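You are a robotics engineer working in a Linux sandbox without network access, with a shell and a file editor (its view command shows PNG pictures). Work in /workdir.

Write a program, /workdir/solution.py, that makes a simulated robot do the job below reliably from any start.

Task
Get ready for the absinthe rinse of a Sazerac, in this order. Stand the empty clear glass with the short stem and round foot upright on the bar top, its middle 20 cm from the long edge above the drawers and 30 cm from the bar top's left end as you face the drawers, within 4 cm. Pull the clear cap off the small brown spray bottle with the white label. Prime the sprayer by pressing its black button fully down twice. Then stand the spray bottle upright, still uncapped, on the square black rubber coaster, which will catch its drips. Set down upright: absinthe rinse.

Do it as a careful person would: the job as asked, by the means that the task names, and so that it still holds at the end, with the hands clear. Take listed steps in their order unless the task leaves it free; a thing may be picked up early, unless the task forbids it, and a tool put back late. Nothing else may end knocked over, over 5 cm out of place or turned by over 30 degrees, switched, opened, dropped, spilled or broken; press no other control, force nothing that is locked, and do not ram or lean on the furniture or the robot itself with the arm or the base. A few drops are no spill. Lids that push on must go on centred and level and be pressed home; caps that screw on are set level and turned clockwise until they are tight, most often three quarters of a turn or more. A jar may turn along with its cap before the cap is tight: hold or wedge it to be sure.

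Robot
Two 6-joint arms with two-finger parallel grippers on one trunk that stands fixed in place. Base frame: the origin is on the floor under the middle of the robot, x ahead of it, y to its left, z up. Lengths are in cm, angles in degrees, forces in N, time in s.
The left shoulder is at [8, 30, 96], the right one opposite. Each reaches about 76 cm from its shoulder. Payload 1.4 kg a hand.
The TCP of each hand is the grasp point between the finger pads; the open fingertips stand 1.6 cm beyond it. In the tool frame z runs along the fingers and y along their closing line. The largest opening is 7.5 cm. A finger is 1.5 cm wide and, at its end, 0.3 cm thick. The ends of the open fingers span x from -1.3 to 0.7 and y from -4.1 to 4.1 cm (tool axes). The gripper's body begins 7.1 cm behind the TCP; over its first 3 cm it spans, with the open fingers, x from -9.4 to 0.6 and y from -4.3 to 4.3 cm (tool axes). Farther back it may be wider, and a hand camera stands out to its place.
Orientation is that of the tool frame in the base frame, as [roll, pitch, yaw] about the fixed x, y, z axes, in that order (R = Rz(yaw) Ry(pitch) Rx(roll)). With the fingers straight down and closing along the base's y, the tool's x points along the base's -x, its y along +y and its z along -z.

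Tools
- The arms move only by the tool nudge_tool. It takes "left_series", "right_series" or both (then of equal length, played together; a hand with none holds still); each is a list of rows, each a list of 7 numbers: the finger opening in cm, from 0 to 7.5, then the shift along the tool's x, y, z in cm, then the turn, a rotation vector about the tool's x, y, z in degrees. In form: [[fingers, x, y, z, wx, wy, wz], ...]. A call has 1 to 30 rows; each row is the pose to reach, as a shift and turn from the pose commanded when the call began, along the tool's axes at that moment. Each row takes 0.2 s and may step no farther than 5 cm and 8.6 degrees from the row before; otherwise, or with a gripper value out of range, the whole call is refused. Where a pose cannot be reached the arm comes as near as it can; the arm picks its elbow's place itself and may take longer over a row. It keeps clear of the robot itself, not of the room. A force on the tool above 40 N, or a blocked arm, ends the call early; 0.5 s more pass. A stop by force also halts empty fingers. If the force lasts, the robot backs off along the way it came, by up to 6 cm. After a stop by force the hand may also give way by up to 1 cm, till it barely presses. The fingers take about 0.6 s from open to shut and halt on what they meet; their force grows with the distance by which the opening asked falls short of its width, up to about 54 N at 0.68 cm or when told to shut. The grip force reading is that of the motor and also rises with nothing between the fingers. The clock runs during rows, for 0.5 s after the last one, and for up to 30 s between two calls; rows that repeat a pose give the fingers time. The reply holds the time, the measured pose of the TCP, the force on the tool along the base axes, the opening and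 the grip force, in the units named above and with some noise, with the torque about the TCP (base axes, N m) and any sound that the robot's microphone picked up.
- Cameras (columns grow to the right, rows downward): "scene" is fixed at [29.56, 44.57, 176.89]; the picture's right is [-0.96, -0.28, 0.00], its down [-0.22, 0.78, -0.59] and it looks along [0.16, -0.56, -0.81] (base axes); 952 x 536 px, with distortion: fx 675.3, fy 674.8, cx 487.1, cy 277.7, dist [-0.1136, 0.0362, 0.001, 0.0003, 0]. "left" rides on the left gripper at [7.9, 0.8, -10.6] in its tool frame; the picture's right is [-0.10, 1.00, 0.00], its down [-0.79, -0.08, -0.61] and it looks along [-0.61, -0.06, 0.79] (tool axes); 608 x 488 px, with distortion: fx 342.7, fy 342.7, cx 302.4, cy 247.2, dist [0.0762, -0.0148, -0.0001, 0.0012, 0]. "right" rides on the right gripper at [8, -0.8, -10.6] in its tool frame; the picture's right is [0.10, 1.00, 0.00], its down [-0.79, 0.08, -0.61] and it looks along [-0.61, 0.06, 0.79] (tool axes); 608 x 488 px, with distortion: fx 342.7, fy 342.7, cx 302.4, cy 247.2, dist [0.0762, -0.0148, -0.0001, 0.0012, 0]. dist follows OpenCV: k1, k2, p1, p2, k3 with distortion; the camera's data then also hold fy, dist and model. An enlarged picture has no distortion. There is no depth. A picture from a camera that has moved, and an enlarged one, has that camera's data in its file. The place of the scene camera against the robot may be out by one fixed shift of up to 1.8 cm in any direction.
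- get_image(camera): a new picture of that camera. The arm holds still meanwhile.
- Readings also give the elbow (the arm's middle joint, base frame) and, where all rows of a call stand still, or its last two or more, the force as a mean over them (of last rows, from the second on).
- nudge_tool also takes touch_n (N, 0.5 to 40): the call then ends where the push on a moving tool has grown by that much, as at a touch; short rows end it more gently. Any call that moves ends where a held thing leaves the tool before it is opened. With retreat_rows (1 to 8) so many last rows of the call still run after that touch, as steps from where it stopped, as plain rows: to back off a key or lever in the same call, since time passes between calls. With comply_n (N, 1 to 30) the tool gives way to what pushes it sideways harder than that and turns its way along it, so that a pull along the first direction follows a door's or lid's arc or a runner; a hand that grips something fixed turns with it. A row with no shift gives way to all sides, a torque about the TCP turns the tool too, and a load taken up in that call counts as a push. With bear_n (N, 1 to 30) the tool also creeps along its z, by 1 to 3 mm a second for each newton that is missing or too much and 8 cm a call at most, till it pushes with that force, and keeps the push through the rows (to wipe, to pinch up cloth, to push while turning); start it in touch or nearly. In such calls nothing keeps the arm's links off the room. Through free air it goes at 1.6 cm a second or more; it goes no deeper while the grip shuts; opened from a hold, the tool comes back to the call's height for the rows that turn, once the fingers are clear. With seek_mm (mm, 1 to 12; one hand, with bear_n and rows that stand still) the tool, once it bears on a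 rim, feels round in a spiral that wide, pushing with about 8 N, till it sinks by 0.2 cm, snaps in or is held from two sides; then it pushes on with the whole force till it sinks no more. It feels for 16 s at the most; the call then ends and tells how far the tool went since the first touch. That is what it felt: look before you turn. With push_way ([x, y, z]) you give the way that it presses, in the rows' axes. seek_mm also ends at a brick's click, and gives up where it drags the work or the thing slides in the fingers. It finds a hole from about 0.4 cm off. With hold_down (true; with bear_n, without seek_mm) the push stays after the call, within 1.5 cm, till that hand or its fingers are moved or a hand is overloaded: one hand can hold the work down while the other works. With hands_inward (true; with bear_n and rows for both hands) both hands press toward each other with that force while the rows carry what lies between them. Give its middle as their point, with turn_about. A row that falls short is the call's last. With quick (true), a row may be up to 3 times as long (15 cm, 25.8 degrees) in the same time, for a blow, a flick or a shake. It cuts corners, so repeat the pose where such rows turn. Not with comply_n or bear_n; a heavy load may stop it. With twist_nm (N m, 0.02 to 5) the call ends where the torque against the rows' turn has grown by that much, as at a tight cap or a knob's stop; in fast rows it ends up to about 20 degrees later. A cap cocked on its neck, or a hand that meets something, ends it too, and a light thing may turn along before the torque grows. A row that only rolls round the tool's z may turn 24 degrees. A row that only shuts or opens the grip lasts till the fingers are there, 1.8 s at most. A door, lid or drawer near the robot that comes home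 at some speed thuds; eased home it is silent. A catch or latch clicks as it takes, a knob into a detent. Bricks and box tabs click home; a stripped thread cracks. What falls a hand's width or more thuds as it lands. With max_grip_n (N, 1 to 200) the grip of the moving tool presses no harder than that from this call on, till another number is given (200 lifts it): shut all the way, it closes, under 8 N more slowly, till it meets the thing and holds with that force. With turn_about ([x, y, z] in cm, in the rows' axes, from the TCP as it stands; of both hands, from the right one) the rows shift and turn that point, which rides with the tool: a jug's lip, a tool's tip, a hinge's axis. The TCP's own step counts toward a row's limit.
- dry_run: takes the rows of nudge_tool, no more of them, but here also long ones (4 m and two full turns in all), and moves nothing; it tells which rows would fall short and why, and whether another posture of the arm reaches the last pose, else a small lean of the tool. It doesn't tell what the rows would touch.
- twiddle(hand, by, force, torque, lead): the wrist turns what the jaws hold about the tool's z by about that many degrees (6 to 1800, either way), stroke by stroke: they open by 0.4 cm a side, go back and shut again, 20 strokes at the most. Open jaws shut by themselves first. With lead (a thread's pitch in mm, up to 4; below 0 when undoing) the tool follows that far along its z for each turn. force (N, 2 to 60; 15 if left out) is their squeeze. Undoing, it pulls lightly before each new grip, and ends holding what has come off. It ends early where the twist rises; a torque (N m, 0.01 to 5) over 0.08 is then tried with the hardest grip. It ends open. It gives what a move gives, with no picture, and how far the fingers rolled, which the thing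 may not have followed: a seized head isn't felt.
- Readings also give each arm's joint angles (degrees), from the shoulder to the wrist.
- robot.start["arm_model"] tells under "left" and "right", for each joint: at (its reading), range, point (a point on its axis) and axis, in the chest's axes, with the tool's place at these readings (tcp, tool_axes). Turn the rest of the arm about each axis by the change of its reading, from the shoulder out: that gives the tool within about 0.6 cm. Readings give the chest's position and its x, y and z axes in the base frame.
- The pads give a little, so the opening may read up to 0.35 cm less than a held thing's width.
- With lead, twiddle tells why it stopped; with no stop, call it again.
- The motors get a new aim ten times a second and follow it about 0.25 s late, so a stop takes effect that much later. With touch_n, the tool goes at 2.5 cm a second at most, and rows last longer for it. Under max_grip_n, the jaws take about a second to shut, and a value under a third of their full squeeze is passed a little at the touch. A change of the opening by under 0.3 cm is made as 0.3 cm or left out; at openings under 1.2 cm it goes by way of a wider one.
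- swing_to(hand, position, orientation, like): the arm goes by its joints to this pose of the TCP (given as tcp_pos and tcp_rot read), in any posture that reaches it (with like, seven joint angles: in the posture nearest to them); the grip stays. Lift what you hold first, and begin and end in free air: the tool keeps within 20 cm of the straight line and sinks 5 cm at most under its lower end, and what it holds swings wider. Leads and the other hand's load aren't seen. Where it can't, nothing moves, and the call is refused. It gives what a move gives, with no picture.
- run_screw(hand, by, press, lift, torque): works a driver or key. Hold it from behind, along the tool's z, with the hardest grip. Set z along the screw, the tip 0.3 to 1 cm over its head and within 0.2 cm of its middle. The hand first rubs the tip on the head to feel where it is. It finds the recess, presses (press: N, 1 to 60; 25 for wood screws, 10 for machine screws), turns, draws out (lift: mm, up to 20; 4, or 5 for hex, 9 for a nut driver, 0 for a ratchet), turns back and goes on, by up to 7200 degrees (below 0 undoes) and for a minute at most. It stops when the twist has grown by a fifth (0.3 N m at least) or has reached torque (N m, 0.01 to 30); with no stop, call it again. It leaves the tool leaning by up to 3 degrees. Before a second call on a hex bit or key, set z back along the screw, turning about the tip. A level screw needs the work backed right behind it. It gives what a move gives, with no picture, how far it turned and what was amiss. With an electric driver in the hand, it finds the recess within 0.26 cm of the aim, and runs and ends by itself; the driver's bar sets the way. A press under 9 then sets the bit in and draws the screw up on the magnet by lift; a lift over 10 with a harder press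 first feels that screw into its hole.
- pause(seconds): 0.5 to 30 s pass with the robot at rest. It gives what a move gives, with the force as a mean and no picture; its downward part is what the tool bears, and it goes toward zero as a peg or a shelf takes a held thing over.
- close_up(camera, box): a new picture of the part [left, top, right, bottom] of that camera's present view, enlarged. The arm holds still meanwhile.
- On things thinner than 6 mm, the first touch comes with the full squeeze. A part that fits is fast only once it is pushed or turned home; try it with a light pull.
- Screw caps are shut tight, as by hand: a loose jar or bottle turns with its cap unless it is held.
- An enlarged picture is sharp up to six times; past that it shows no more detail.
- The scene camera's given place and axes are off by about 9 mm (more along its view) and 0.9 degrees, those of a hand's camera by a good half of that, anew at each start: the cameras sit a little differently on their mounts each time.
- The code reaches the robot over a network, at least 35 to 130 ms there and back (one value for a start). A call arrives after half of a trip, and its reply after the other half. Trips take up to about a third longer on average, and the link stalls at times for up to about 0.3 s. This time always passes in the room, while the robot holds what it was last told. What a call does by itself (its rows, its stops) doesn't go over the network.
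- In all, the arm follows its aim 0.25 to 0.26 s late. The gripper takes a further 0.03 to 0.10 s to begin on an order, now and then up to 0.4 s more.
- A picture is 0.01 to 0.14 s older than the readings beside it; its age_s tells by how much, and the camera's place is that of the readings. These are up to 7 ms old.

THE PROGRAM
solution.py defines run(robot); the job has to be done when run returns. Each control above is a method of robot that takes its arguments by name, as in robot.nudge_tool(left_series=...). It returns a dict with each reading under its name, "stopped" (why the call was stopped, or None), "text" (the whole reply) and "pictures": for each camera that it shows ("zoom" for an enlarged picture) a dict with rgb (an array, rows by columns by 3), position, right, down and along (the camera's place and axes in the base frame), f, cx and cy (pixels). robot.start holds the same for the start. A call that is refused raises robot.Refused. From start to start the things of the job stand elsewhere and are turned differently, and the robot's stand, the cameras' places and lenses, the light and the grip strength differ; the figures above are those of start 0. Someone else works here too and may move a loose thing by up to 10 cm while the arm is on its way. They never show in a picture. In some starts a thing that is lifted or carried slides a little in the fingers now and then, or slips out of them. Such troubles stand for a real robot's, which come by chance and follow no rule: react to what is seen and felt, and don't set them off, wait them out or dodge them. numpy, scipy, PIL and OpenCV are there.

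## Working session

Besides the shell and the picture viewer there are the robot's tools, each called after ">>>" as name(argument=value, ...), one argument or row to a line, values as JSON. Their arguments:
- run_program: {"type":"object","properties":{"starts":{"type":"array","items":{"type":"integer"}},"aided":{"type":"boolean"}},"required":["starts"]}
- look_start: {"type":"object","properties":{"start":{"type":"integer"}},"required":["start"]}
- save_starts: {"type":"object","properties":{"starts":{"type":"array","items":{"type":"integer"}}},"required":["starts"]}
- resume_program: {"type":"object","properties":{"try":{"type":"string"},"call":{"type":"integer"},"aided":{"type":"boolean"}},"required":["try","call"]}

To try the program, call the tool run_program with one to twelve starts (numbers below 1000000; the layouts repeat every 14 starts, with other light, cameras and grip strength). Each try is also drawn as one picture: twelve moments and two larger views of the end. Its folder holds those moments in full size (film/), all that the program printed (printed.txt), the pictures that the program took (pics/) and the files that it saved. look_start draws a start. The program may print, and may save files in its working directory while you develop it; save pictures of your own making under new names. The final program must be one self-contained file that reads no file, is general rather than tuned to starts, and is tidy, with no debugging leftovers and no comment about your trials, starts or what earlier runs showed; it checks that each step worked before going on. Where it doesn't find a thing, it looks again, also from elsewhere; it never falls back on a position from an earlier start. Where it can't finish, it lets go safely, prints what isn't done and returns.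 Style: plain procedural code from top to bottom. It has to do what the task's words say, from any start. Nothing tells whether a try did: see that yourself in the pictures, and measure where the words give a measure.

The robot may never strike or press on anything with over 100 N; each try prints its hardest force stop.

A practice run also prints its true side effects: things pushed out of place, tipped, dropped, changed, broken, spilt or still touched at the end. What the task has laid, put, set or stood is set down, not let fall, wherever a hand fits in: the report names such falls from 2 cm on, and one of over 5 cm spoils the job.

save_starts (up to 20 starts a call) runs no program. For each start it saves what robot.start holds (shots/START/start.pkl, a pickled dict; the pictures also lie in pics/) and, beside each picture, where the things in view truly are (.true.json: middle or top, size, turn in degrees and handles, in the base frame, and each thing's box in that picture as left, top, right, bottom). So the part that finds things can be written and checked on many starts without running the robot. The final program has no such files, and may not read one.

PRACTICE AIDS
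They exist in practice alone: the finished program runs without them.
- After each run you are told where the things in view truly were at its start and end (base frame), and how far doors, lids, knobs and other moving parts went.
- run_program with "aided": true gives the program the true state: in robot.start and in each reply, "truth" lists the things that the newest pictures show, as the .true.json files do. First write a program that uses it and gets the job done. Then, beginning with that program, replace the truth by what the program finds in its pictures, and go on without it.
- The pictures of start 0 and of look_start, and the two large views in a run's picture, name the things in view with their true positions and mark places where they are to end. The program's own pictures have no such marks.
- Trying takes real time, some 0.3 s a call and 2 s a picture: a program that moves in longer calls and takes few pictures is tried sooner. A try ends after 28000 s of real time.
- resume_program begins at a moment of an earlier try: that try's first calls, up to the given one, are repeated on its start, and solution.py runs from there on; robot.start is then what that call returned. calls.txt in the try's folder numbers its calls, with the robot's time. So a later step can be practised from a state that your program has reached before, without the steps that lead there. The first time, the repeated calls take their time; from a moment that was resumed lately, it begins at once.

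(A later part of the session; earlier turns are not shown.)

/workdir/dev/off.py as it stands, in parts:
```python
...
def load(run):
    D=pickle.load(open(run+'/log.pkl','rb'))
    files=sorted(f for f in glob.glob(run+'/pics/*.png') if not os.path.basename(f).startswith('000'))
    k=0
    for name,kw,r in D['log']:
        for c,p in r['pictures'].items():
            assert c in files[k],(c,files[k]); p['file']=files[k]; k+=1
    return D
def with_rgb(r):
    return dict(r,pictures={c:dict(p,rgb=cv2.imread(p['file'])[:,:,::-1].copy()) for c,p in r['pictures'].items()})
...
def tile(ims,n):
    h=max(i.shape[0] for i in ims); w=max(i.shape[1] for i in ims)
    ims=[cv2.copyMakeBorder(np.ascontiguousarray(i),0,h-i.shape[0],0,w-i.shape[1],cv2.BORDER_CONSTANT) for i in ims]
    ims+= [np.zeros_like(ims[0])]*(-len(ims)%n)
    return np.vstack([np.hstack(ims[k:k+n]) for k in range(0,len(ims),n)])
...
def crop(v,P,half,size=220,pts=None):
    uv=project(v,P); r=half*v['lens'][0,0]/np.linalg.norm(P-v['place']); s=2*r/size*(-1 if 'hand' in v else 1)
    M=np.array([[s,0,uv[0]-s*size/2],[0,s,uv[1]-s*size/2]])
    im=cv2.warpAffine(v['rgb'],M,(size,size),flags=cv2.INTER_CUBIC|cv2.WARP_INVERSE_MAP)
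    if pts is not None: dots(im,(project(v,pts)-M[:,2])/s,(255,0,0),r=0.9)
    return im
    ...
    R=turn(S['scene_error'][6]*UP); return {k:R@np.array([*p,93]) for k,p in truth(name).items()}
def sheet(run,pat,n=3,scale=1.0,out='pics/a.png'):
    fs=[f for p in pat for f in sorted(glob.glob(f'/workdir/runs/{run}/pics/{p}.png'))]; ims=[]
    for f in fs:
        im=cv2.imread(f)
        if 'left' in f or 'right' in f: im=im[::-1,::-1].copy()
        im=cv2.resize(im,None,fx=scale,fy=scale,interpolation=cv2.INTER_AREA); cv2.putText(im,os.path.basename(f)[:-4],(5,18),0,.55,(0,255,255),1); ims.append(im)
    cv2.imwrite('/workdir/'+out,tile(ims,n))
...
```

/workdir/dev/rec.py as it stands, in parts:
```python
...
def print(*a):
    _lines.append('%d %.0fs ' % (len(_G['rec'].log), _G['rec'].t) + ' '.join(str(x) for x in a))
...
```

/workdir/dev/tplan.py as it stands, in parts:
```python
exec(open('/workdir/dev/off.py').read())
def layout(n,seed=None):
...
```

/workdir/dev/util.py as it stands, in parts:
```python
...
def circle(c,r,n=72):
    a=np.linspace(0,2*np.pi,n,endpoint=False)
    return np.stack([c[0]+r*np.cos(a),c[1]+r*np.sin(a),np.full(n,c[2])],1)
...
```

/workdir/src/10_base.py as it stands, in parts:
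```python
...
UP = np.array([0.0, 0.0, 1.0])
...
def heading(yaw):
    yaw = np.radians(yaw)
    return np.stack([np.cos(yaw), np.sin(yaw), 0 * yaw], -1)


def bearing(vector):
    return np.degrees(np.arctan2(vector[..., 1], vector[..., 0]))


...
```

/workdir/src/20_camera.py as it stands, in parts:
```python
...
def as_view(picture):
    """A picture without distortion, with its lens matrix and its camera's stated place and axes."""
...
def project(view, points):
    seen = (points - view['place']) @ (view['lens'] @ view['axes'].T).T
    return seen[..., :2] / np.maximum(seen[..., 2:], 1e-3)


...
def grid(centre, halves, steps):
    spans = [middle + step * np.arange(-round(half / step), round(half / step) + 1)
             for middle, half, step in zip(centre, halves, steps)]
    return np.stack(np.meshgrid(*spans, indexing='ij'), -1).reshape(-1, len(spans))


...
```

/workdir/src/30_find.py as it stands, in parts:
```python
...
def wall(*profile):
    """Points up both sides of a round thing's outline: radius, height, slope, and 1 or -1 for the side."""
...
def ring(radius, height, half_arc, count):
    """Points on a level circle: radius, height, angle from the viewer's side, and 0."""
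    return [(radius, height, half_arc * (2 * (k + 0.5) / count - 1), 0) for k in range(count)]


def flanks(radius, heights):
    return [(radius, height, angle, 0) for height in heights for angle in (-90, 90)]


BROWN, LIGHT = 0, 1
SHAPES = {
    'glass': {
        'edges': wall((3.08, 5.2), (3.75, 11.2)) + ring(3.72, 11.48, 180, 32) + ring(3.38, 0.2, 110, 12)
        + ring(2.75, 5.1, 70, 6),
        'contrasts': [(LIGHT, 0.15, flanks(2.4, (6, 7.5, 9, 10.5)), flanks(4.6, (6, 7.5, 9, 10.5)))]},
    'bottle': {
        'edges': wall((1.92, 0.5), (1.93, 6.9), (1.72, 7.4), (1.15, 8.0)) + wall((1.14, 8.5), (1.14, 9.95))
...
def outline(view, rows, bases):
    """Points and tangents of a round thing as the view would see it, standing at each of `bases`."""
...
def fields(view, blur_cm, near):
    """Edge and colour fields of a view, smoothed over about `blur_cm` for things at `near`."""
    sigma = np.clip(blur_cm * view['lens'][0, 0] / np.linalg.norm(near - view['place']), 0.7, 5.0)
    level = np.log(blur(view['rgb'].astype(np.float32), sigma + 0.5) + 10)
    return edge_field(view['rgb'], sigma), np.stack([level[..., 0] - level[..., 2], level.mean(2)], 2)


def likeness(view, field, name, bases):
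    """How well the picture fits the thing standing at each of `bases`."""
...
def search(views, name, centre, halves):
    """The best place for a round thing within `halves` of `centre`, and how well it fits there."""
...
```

```bash
cd /workdir && cut -c1-170 runs/009_start36/log.txt | head -48
```

```text
26 35s   calibrate 8 0.14 [ 0.97  0.05 -0.5   2.14  0.22 -1.76 -2.29]
26 35s   find_corner (array([35.43, 60.34, 93.  ]), np.float64(-2.1), np.float64(52.8590315394249))
26 35s look 
30 35s   search scene glass [64.  2. 93.] d [4.55 2.   0.  ] s 0.60
30 35s   search scene bottle [69.  12.5 93. ] d [ 9.6  12.55  0.  ] s 0.67
30 35s   search_coaster scene coaster [45.4  0.9 93. ] d [-14.    0.9   0. ] s 0.50
30 35s carry glass left t65 [63.98  2.  ] y4 -> [54.32 29.63] y29
30 35s come_in left glass t65 y4
33 50s   search scene glass [64.  2. 93.] d [ 0.03 -0.03  0.  ] s 0.63
33 50s   search scene bottle [69.  12.5 93. ] d [ 0.   -0.09  0.  ] s 0.70
33 50s   search_coaster scene coaster [45.4  0.8 93. ] d [ 0.  -0.1  0. ] s 0.63
35 53s   search left glass [63.2  2.  92.7] d [-0.81  0.03 -0.28] s 0.34 tool [3.95 0.44 9.57]
36 56s   move l err [-0.15 -0.05  0.06] at [59.3  1.7 98.9  4.1 64.9] F [-0.4, 0.1, 0.2] w 7.51
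38 57s   search left glass [61.7  2.5 92.1] d [-1.45  0.49 -0.64] s 0.34 tool [5.14 0.54 4.83]
39 58s   move l err [ 0.   -0.01 -0.05] at [60.8  2.4 98.1  4.2 64.8] F [-9.8, 5.2, -1.2] w 7.51
39 58s   come_in l err [ 0.   -0.01 -0.05] at [60.8  2.4 98.1  4.2 64.8] F [-9.8, 5.2, -1.2] w 7.51
40 62s   set_grip 0 l err [ 0.15 -0.16 -0.01] at [61.   2.3 98.2  3.8 65.1] F [-1.8, 1.7, -0.5] w 0.0
40 62s the glass is not between the fingers
40 62s stand_clear 
42 65s   set_grip 7.5 l err [-0.03 -0.02  0.02] at [60.9  2.3 98.2  3.7 65.1] F [0.1, -1.0, 0.2] w 7.51
43 68s   move l err [ 0.09  0.07 -0.33] at [54.1  1.9 98.5  3.6 64.6] F [4.3, -2.5, 0.4] w 7.51
46 75s look 
47 75s   search scene glass [65.6  2.5 93. ] d [1.54 0.55 0.  ] s 0.55
47 75s   search scene bottle [69.  12.4 93. ] d [-0.03 -0.03  0.  ] s 0.73
47 75s   search_coaster scene coaster [45.4  0.8 93. ] d [0. 0. 0.] s 0.60
47 75s carry glass left t65 [65.55  2.52] y15 -> [54.32 29.63] y29
47 75s come_in left glass t65 y15
50 84s   search scene glass [65.6  2.5 93. ] d [0.03 0.   0.  ] s 0.57
50 84s   search scene bottle [69.  12.4 93. ] d [0. 0. 0.] s 0.71
50 84s   search_coaster scene coaster [45.4  0.8 93. ] d [0. 0. 0.] s 0.61
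52 88s   search left glass [64.5  0.1 95. ] d [-1.04 -2.37  1.98] s 0.26 tool [ 2.5  -1.83  8.06]
52 88s the glass is not before the hand
52 88s stand_clear 
54 90s   set_grip 7.5 l err [-0.02  0.03 -0.01] at [ 57.9   0.3 100.5  15.5  65.6] F [1.1, -1.1, 0.3] w 7.51
55 93s   move l err [-0.02  0.07 -0.41] at [ 51.1  -1.5 100.7  15.5  65.3] F [4.9, -5.5, 1.2] w 7.51
58 101s look 
59 101s   search scene glass [65.6  2.5 93. ] d [0. 0. 0.] s 0.55
59 101s   search scene bottle [69.  12.4 93. ] d [0. 0. 0.] s 0.72
59 101s   search_coaster scene coaster [45.4  0.8 93. ] d [0. 0. 0.] s 0.61
59 101s carry glass left t65 [65.58  2.52] y15 -> [54.32 29.63] y29
59 101s come_in left glass t65 y15
62 110s   search scene glass [65.6  2.5 93. ] d [0. 0. 0.] s 0.57
62 110s   search scene bottle [69.  12.4 93. ] d [0. 0. 0.] s 0.71
62 110s   search_coaster scene coaster [45.4  0.8 93. ] d [0. 0. 0.] s 0.63
64 114s   search left glass [63.   0.  94.7] d [-2.6  -2.49  1.68] s 0.29 tool [ 3.24 -1.41  6.75]
65 116s   move l err [-0.01 -0.03  0.09] at [ 59.4  -1.  100.9  15.1  65. ] F [-7.1, 6.6, -2.9] w 7.51
66 116s   search left glass [62.5 -1.1 95. ] d [-0.48 -1.17  0.31] s 0.28 tool [ 4.1  -0.95  5.16]
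66 116s the glass is not before the hand
```

```bash
cd /workdir && tail -n +121 runs/009_start35/log.txt | cut -c1-330 | grep -v "^ *File\|\^\^" | head -30; ls runs/009_start35/pics/*right.png runs/009_start36/pics/*left.png | sed 's#.*/##' | tr '\n' ' '; python - <<'E'
exec(open('dev/off.py').read())
ims=[]
for run,h,ks in (('009_start35','right',(5,10,11,12)),('009_start36','left',(5,6,7,9))):
    fs=sorted(glob.glob(f'runs/{run}/pics/*{h}.png'))
    for k in ks:
        im=cv2.imread(fs[k])[::-1,::-1].copy(); cv2.putText(im,os.path.basename(fs[k])[:-4],(5,18),0,.55,(0,255,255),1); ims.append(im[:,80:528])
cv2.imwrite('pics/a.png',tile(ims,4))
E
```

```text
144 263s   bear 6.0 r err [ 0.11 -0.04  0.15] at [45.6 -0.6 99.5 96.4 66.8] F [-1.3, 0.5, 5.1] w 3.74
144 263s come_in left bottle t50 y276
148 274s   search left bottle [45.8 -0.8 92.9] d [ 0.04 -0.23 -0.07] s 0.78 tool [ 6.84  0.02 11.85]
151 294s    !! {'left hand out of reach, approached as far as the arm can': 'row 30 (row 30: joint 4 at its end (1 is at the shoulder); short by 0.2 cm and 3.0 degrees)'} 
151 294s the left arm stopped: left hand out of reach, approached as far as the arm can
151 294s stand_clear 
153 297s   set_grip 4.54 l err [-0.   -0.    0.01] at [41.2  4.5 99.6 44.4 33.4] F [-0.8, 0.4, -1.5] w 4.54
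154 298s    !! {'left hand out of reach, approached as far as the arm can': 'row 3 (row 3: joint 4 at its end (1 is at the shoulder); short by 0.4 cm and 1.0 degrees)'} 
Traceback (most recent call last):
InterruptedError: the left arm stopped: left hand out of reach, approached as far as the arm can

During handling of the above exception, another exception occurred:

Traceback (most recent call last):
000_right.png 023_right.png 025_right.png 028_right.png 030_right.png 043_right.png 058_right.png 074_right.png 090_right.png 104_right.png 111_right.png 119_right.png 123_right.png 165_right.png 168_right.png 000_left.png 010_left.png 012_left.png 015_left.png 017_left.png 043_left.png 046_left.png 065_left.png 081_left.png 083_left.png 098_left.png 112_left.png 119_left.png 140_left.png 154_left.png 167_left.png 171_left.png 191_left.png 193_left.png 213_left.png 219_left.png 236_left.png 239_left.png 244_left.png 248_left.png 262_left.png 
```

View /workdir/pics/a.png

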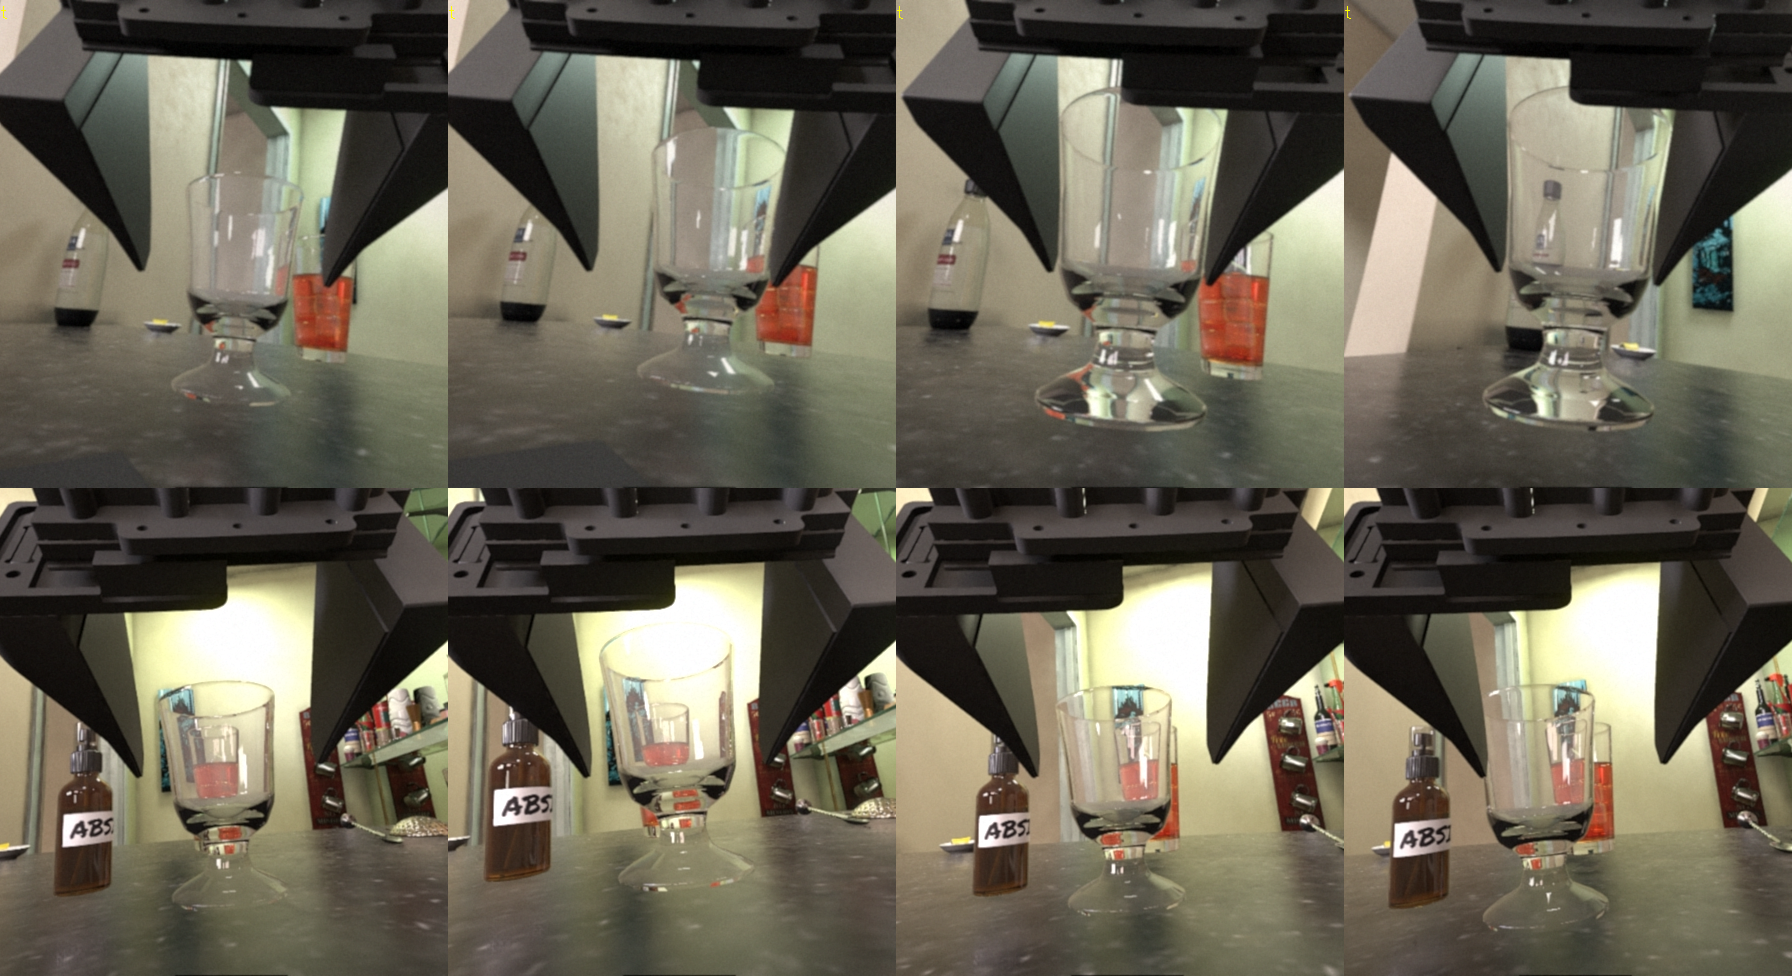

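```bash
cd /workdir && cat >> dev/off.py <<'E'
def searches(run):
    """list of dicts: call, name, centre, halves, result, view (with rgb)"""
    D=load('/workdir/runs/'+run); out=[]; cache={}
    for call,name,c,hv,r,v in D['searches']:
        k=max(i for i in range(call) if D['log'][i][2]['pictures'])
        cam,p=next(iter(D['log'][k][2]['pictures'].items()))
        if (cam=='zoom')!=('hand' not in v) or abs(p['f']-v['lens'][0,0])>1e-3 or abs(p['cx']-v['lens'][0,2])>1e-3: continue
        if k not in cache: cache[k]=as_view(with_rgb(D['log'][k][2])['pictures'][cam])['rgb']
        out.append(dict(call=call,name=name,centre=c,halves=hv,result=r,view=dict(v,rgb=cache[k]),run=run))
    return out
def rectified(v,base,half=5,top=13,res=40,gamma=.7,grid_=True):
    side=heading(bearing(base-v['place'])-90); u=np.arange(-half,half,1/res); z=np.arange(top,-1.2,-1/res)
    P=base+u[None,:,None]*side+z[:,None,None]*UP
    im=cv2.remap(v['rgb'],project(v,P).astype(np.float32),None,cv2.INTER_CUBIC); im=(255*(im/255.)**gamma).astype(np.uint8)
    if grid_:
        for a in range(-half,half+1):
            for b in range(0,top): cv2.circle(im,(int((a+half)*res),int((top-b)*res)),1,(0,0,255),-1)
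    return im
E
python - <<'E'
exec(open('dev/off.py').read())
A=[s for s in searches('009_start35') if s['name']=='glass' and 'hand' in s['view']]; B=[s for s in searches('009_start36') if s['name']=='glass' and 'hand' in s['view']]
print([(s['call'],s['centre'].round(1)) for s in A+B])
ims=[rectified(A[0]['view'],np.array([66.5,-11.3,93])),rectified(A[-2]['view'],A[-2]['result'][0]),rectified(B[0]['view'],B[0]['centre']),rectified(B[1]['view'],B[0]['centre'])]
cv2.imwrite('pics/a.png',cv2.resize(tile(ims,4),None,fx=1.15,fy=1.15,interpolation=cv2.INTER_CUBIC)[:,:,::-1])
E
```

```text
[(35, array([ 66.4, -11.5,  93. ])), (47, array([ 66.4, -11.5,  93. ])), (59, array([ 66.4, -11.5,  93. ])), (71, array([ 66.4, -11.5,  93. ])), (83, array([ 66.4, -11.5,  93. ])), (89, array([ 64.1, -11. ,  92.3])), (96, array([ 66. , -11.4,  95.7])), (99, array([57.4, 15.8, 95.7])), (35, array([64.,  2., 93.])), (38, array([63.2,  2. , 92.7])), (52, array([65.6,  2.5, 93. ])), (64, array([65.6,  2.5, 93. ])), (66, array([63. ,  0. , 94.7])), (78, array([65.6,  2.5, 93. ])), (90, array([65.6,  2.6, 93. ])), (96, array([63.4,  0.1, 94.4])), (114, array([65.6,  2.6, 93. ])), (126, array([65.6,  2.6, 93. ])), (138, array([65.6,  2.6, 93. ])), (141, array([63.1,  0.1, 94.4])), (159, array([65.6,  2.6, 93. ])), (161, array([65.3,  2.6, 92.9])), (179, array([67.4,  2.9, 93. ])), (185, array([67.5,  2.9, 93. ])), (224, array([68.9,  2.9, 93. ]))]
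```

View /workdir/pics/a.png

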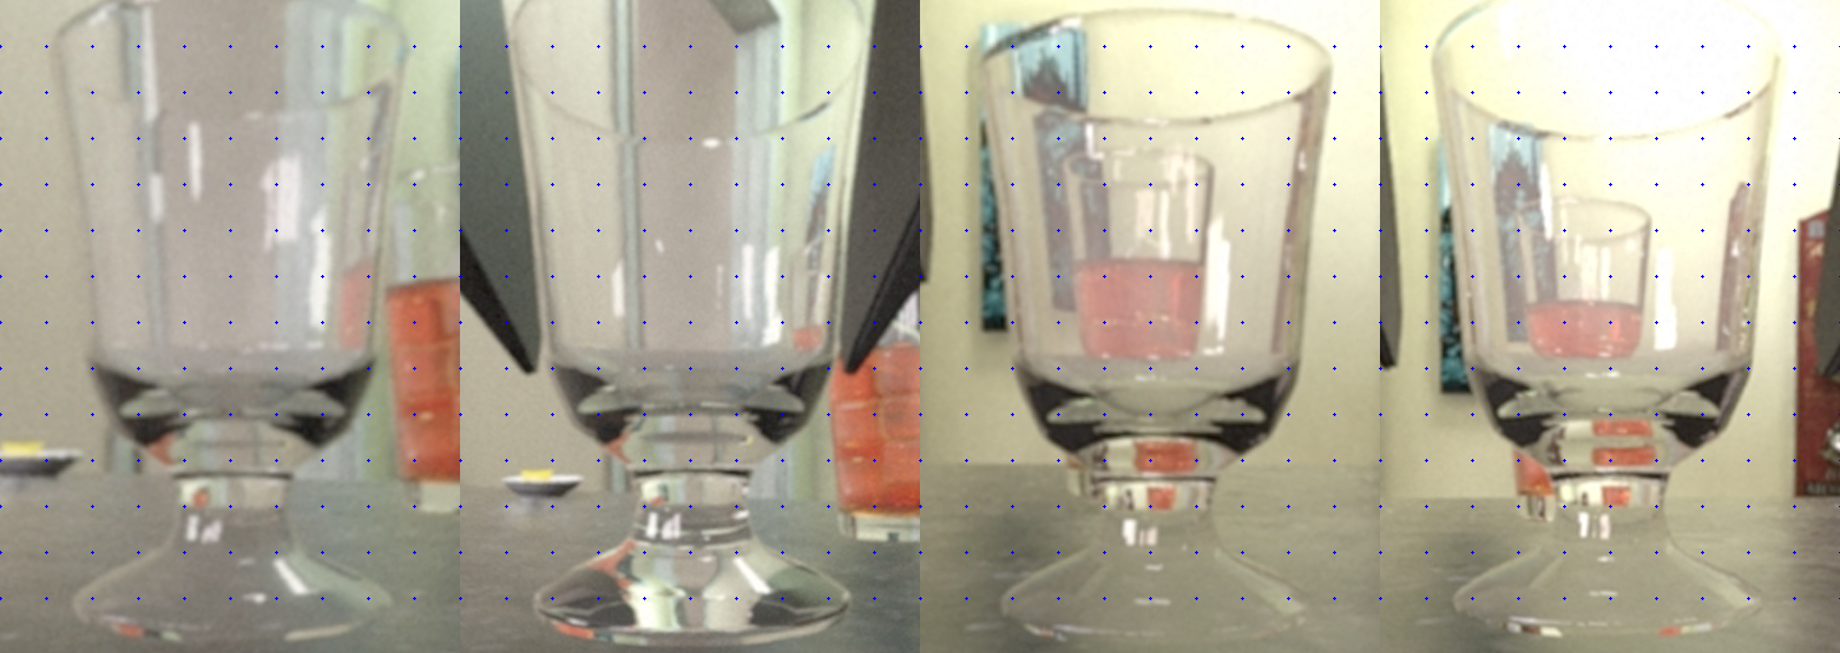

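```bash
cd /workdir && python - <<'E'
s=open('src/30_find.py').read()
a=s.index("    'bottle': {")
s=s[:a]+"""    'glass from the side': {
        'edges': wall((3.3, 0.2), (2.4, 0.8), (1.35, 1.4)) + wall((1.2, 1.7), (1.2, 2.65))
        + wall((1.55, 2.85), (2.35, 3.45), (2.8, 4.2), (3.05, 5.1), (3.75, 11.2)) + ring(3.72, 11.5, 180, 24)
        + ring(3.3, 0.0, 80, 8) + ring(1.2, 2.7, 70, 4),
        'contrasts': [(LIGHT, 0.25, flanks(2.6, (5.7, 5.9)), flanks(2.6, (4.7,)) + flanks(2.0, (3.6,)))]},
"""+s[a:]
open('src/30_find.py','w').write(s)
E
cat > dev/t16.py <<'E'
exec(open('/workdir/dev/off.py').read())
ims=[]
for run in sys.argv[1:]:
  for s in searches(run):
    if s['name'].startswith('glass') and 'hand' in s['view'] and s['halves'][2]:
        v=s['view']; nm='glass from the side'; c=s['centre']; p,sc=search([v],nm,c,(3,3,2))
        b=grid(p,(5,5,1.6),[.4]*3); f=fields(v,.08,p); L=likeness(v,f,nm,b); ray=(p+6*UP-v['place']); ray/=np.linalg.norm(ray)
        off=np.linalg.norm(np.cross(b-p,ray),axis=1); print(run,s['call'],p.round(1),(p-c).round(1),'%.2f other %.2f'%(sc,L[off>1].max()),'along',likeness(v,f,nm,p+np.array([-1.5,-1,-.5,0,.5,1,1.5])[:,None]*ray).round(2))
        im=crop(v,p+6*UP,7.5,300,outline(v,SHAPES[nm]['edges'],p[None])[0]); ims.append(im)
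cv2.imwrite('/workdir/pics/a.png',tile(ims[::max(1,len(ims)//12)][:12],6)[:,:,::-1])
E
python dev/t16.py 009_start35 009_start36
```

```text
009_start35 35 [ 66.1 -11.4  93. ] [-0.2  0.1  0. ] 0.48 other 0.36 along [0.3  0.35 0.47 0.51 0.45 0.41 0.38]
009_start35 47 [ 66.2 -11.3  93. ] [-0.2  0.2  0. ] 0.47 other 0.35 along [0.28 0.35 0.47 0.49 0.42 0.39 0.39]
009_start35 59 [ 66.4 -11.4  93. ] [ 0.  0. -0.] 0.48 other 0.35 along [0.31 0.37 0.46 0.52 0.45 0.41 0.4 ]
009_start35 71 [ 66.3 -11.3  93. ] [-0.2  0.2  0. ] 0.48 other 0.35 along [0.27 0.36 0.49 0.5  0.41 0.39 0.39]
009_start35 83 [ 66.3 -11.3  93.1] [-0.2  0.1  0.1] 0.47 other 0.36 along [0.3  0.36 0.49 0.49 0.43 0.41 0.4 ]
009_start35 89 [ 65.9 -11.4  93. ] [ 1.8 -0.4  0.8] 0.59 other 0.41 along [0.28 0.33 0.47 0.65 0.58 0.44 0.36]
009_start35 96 [ 66.6 -11.   95.1] [ 0.6  0.4 -0.6] 0.65 other 0.46 along [0.22 0.35 0.53 0.66 0.48 0.34 0.38]
009_start35 99 [57.8 16.  95.8] [0.4 0.1 0.1] 0.68 other 0.42 along [0.02 0.25 0.46 0.72 0.63 0.44 0.39]
009_start36 35 [64.   1.9 93. ] [ 0.  -0.1 -0. ] 0.67 other 0.39 along [0.32 0.4  0.59 0.73 0.6  0.44 0.34]
009_start36 38 [64.1  2.1 93. ] [0.9 0.  0.3] 0.63 other 0.36 along [0.33 0.39 0.57 0.68 0.55 0.39 0.31]
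009_start36 52 [65.6  2.5 93. ] [ 0.1 -0.  -0. ] 0.57 other 0.37 along [0.33 0.41 0.56 0.63 0.52 0.46 0.41]
009_start36 64 [65.6  2.6 93. ] [ 0.   0.1 -0. ] 0.60 other 0.42 along [0.31 0.41 0.56 0.65 0.55 0.5  0.45]
009_start36 66 [65.7  2.6 93. ] [ 2.7  2.6 -1.7] 0.54 other 0.36 along [0.28 0.38 0.52 0.61 0.49 0.4  0.37]
009_start36 78 [65.6  2.6 93. ] [0.  0.1 0. ] 0.58 other 0.42 along [0.31 0.42 0.55 0.65 0.55 0.5  0.43]
009_start36 90 [65.5  2.4 93. ] [-0.1 -0.1 -0. ] 0.59 other 0.41 along [0.33 0.44 0.57 0.65 0.55 0.49 0.44]
009_start36 96 [65.9  2.5 93. ] [ 2.5  2.4 -1.4] 0.56 other 0.34 along [0.31 0.43 0.55 0.6  0.44 0.35 0.34]
009_start36 114 [65.6  2.5 93. ] [-0. -0.  0.] 0.59 other 0.41 along [0.32 0.43 0.57 0.66 0.55 0.49 0.44]
009_start36 126 [65.6  2.4 93. ] [-0.  -0.2 -0. ] 0.57 other 0.35 along [0.33 0.42 0.56 0.63 0.53 0.46 0.39]
009_start36 138 [66.   2.6 92.9] [ 0.4  0.  -0.1] 0.61 other 0.40 along [0.37 0.51 0.6  0.65 0.52 0.39 0.4 ]
009_start36 141 [65.7  2.6 93. ] [ 2.6  2.5 -1.4] 0.53 other 0.37 along [0.29 0.39 0.51 0.6  0.49 0.42 0.38]
009_start36 159 [65.6  2.5 93. ] [-0.1 -0.1 -0. ] 0.65 other 0.36 along [0.32 0.39 0.57 0.7  0.56 0.43 0.34]
009_start36 161 [65.7  2.6 93. ] [0.4 0.  0.1] 0.65 other 0.39 along [0.34 0.39 0.54 0.69 0.58 0.41 0.32]
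009_start36 179 [67.4  2.9 93. ] [-0.  -0.1 -0. ] 0.67 other 0.41 along [0.28 0.38 0.59 0.73 0.57 0.44 0.35]
009_start36 185 [67.3  2.7 93. ] [-0.2 -0.2  0. ] 0.67 other 0.41 along [0.28 0.35 0.55 0.7  0.58 0.39 0.31]
009_start36 224 [68.9  2.8 92.9] [ 0.  -0.  -0.1] 0.62 other 0.38 along [0.33 0.4  0.54 0.67 0.56 0.49 0.41]
```

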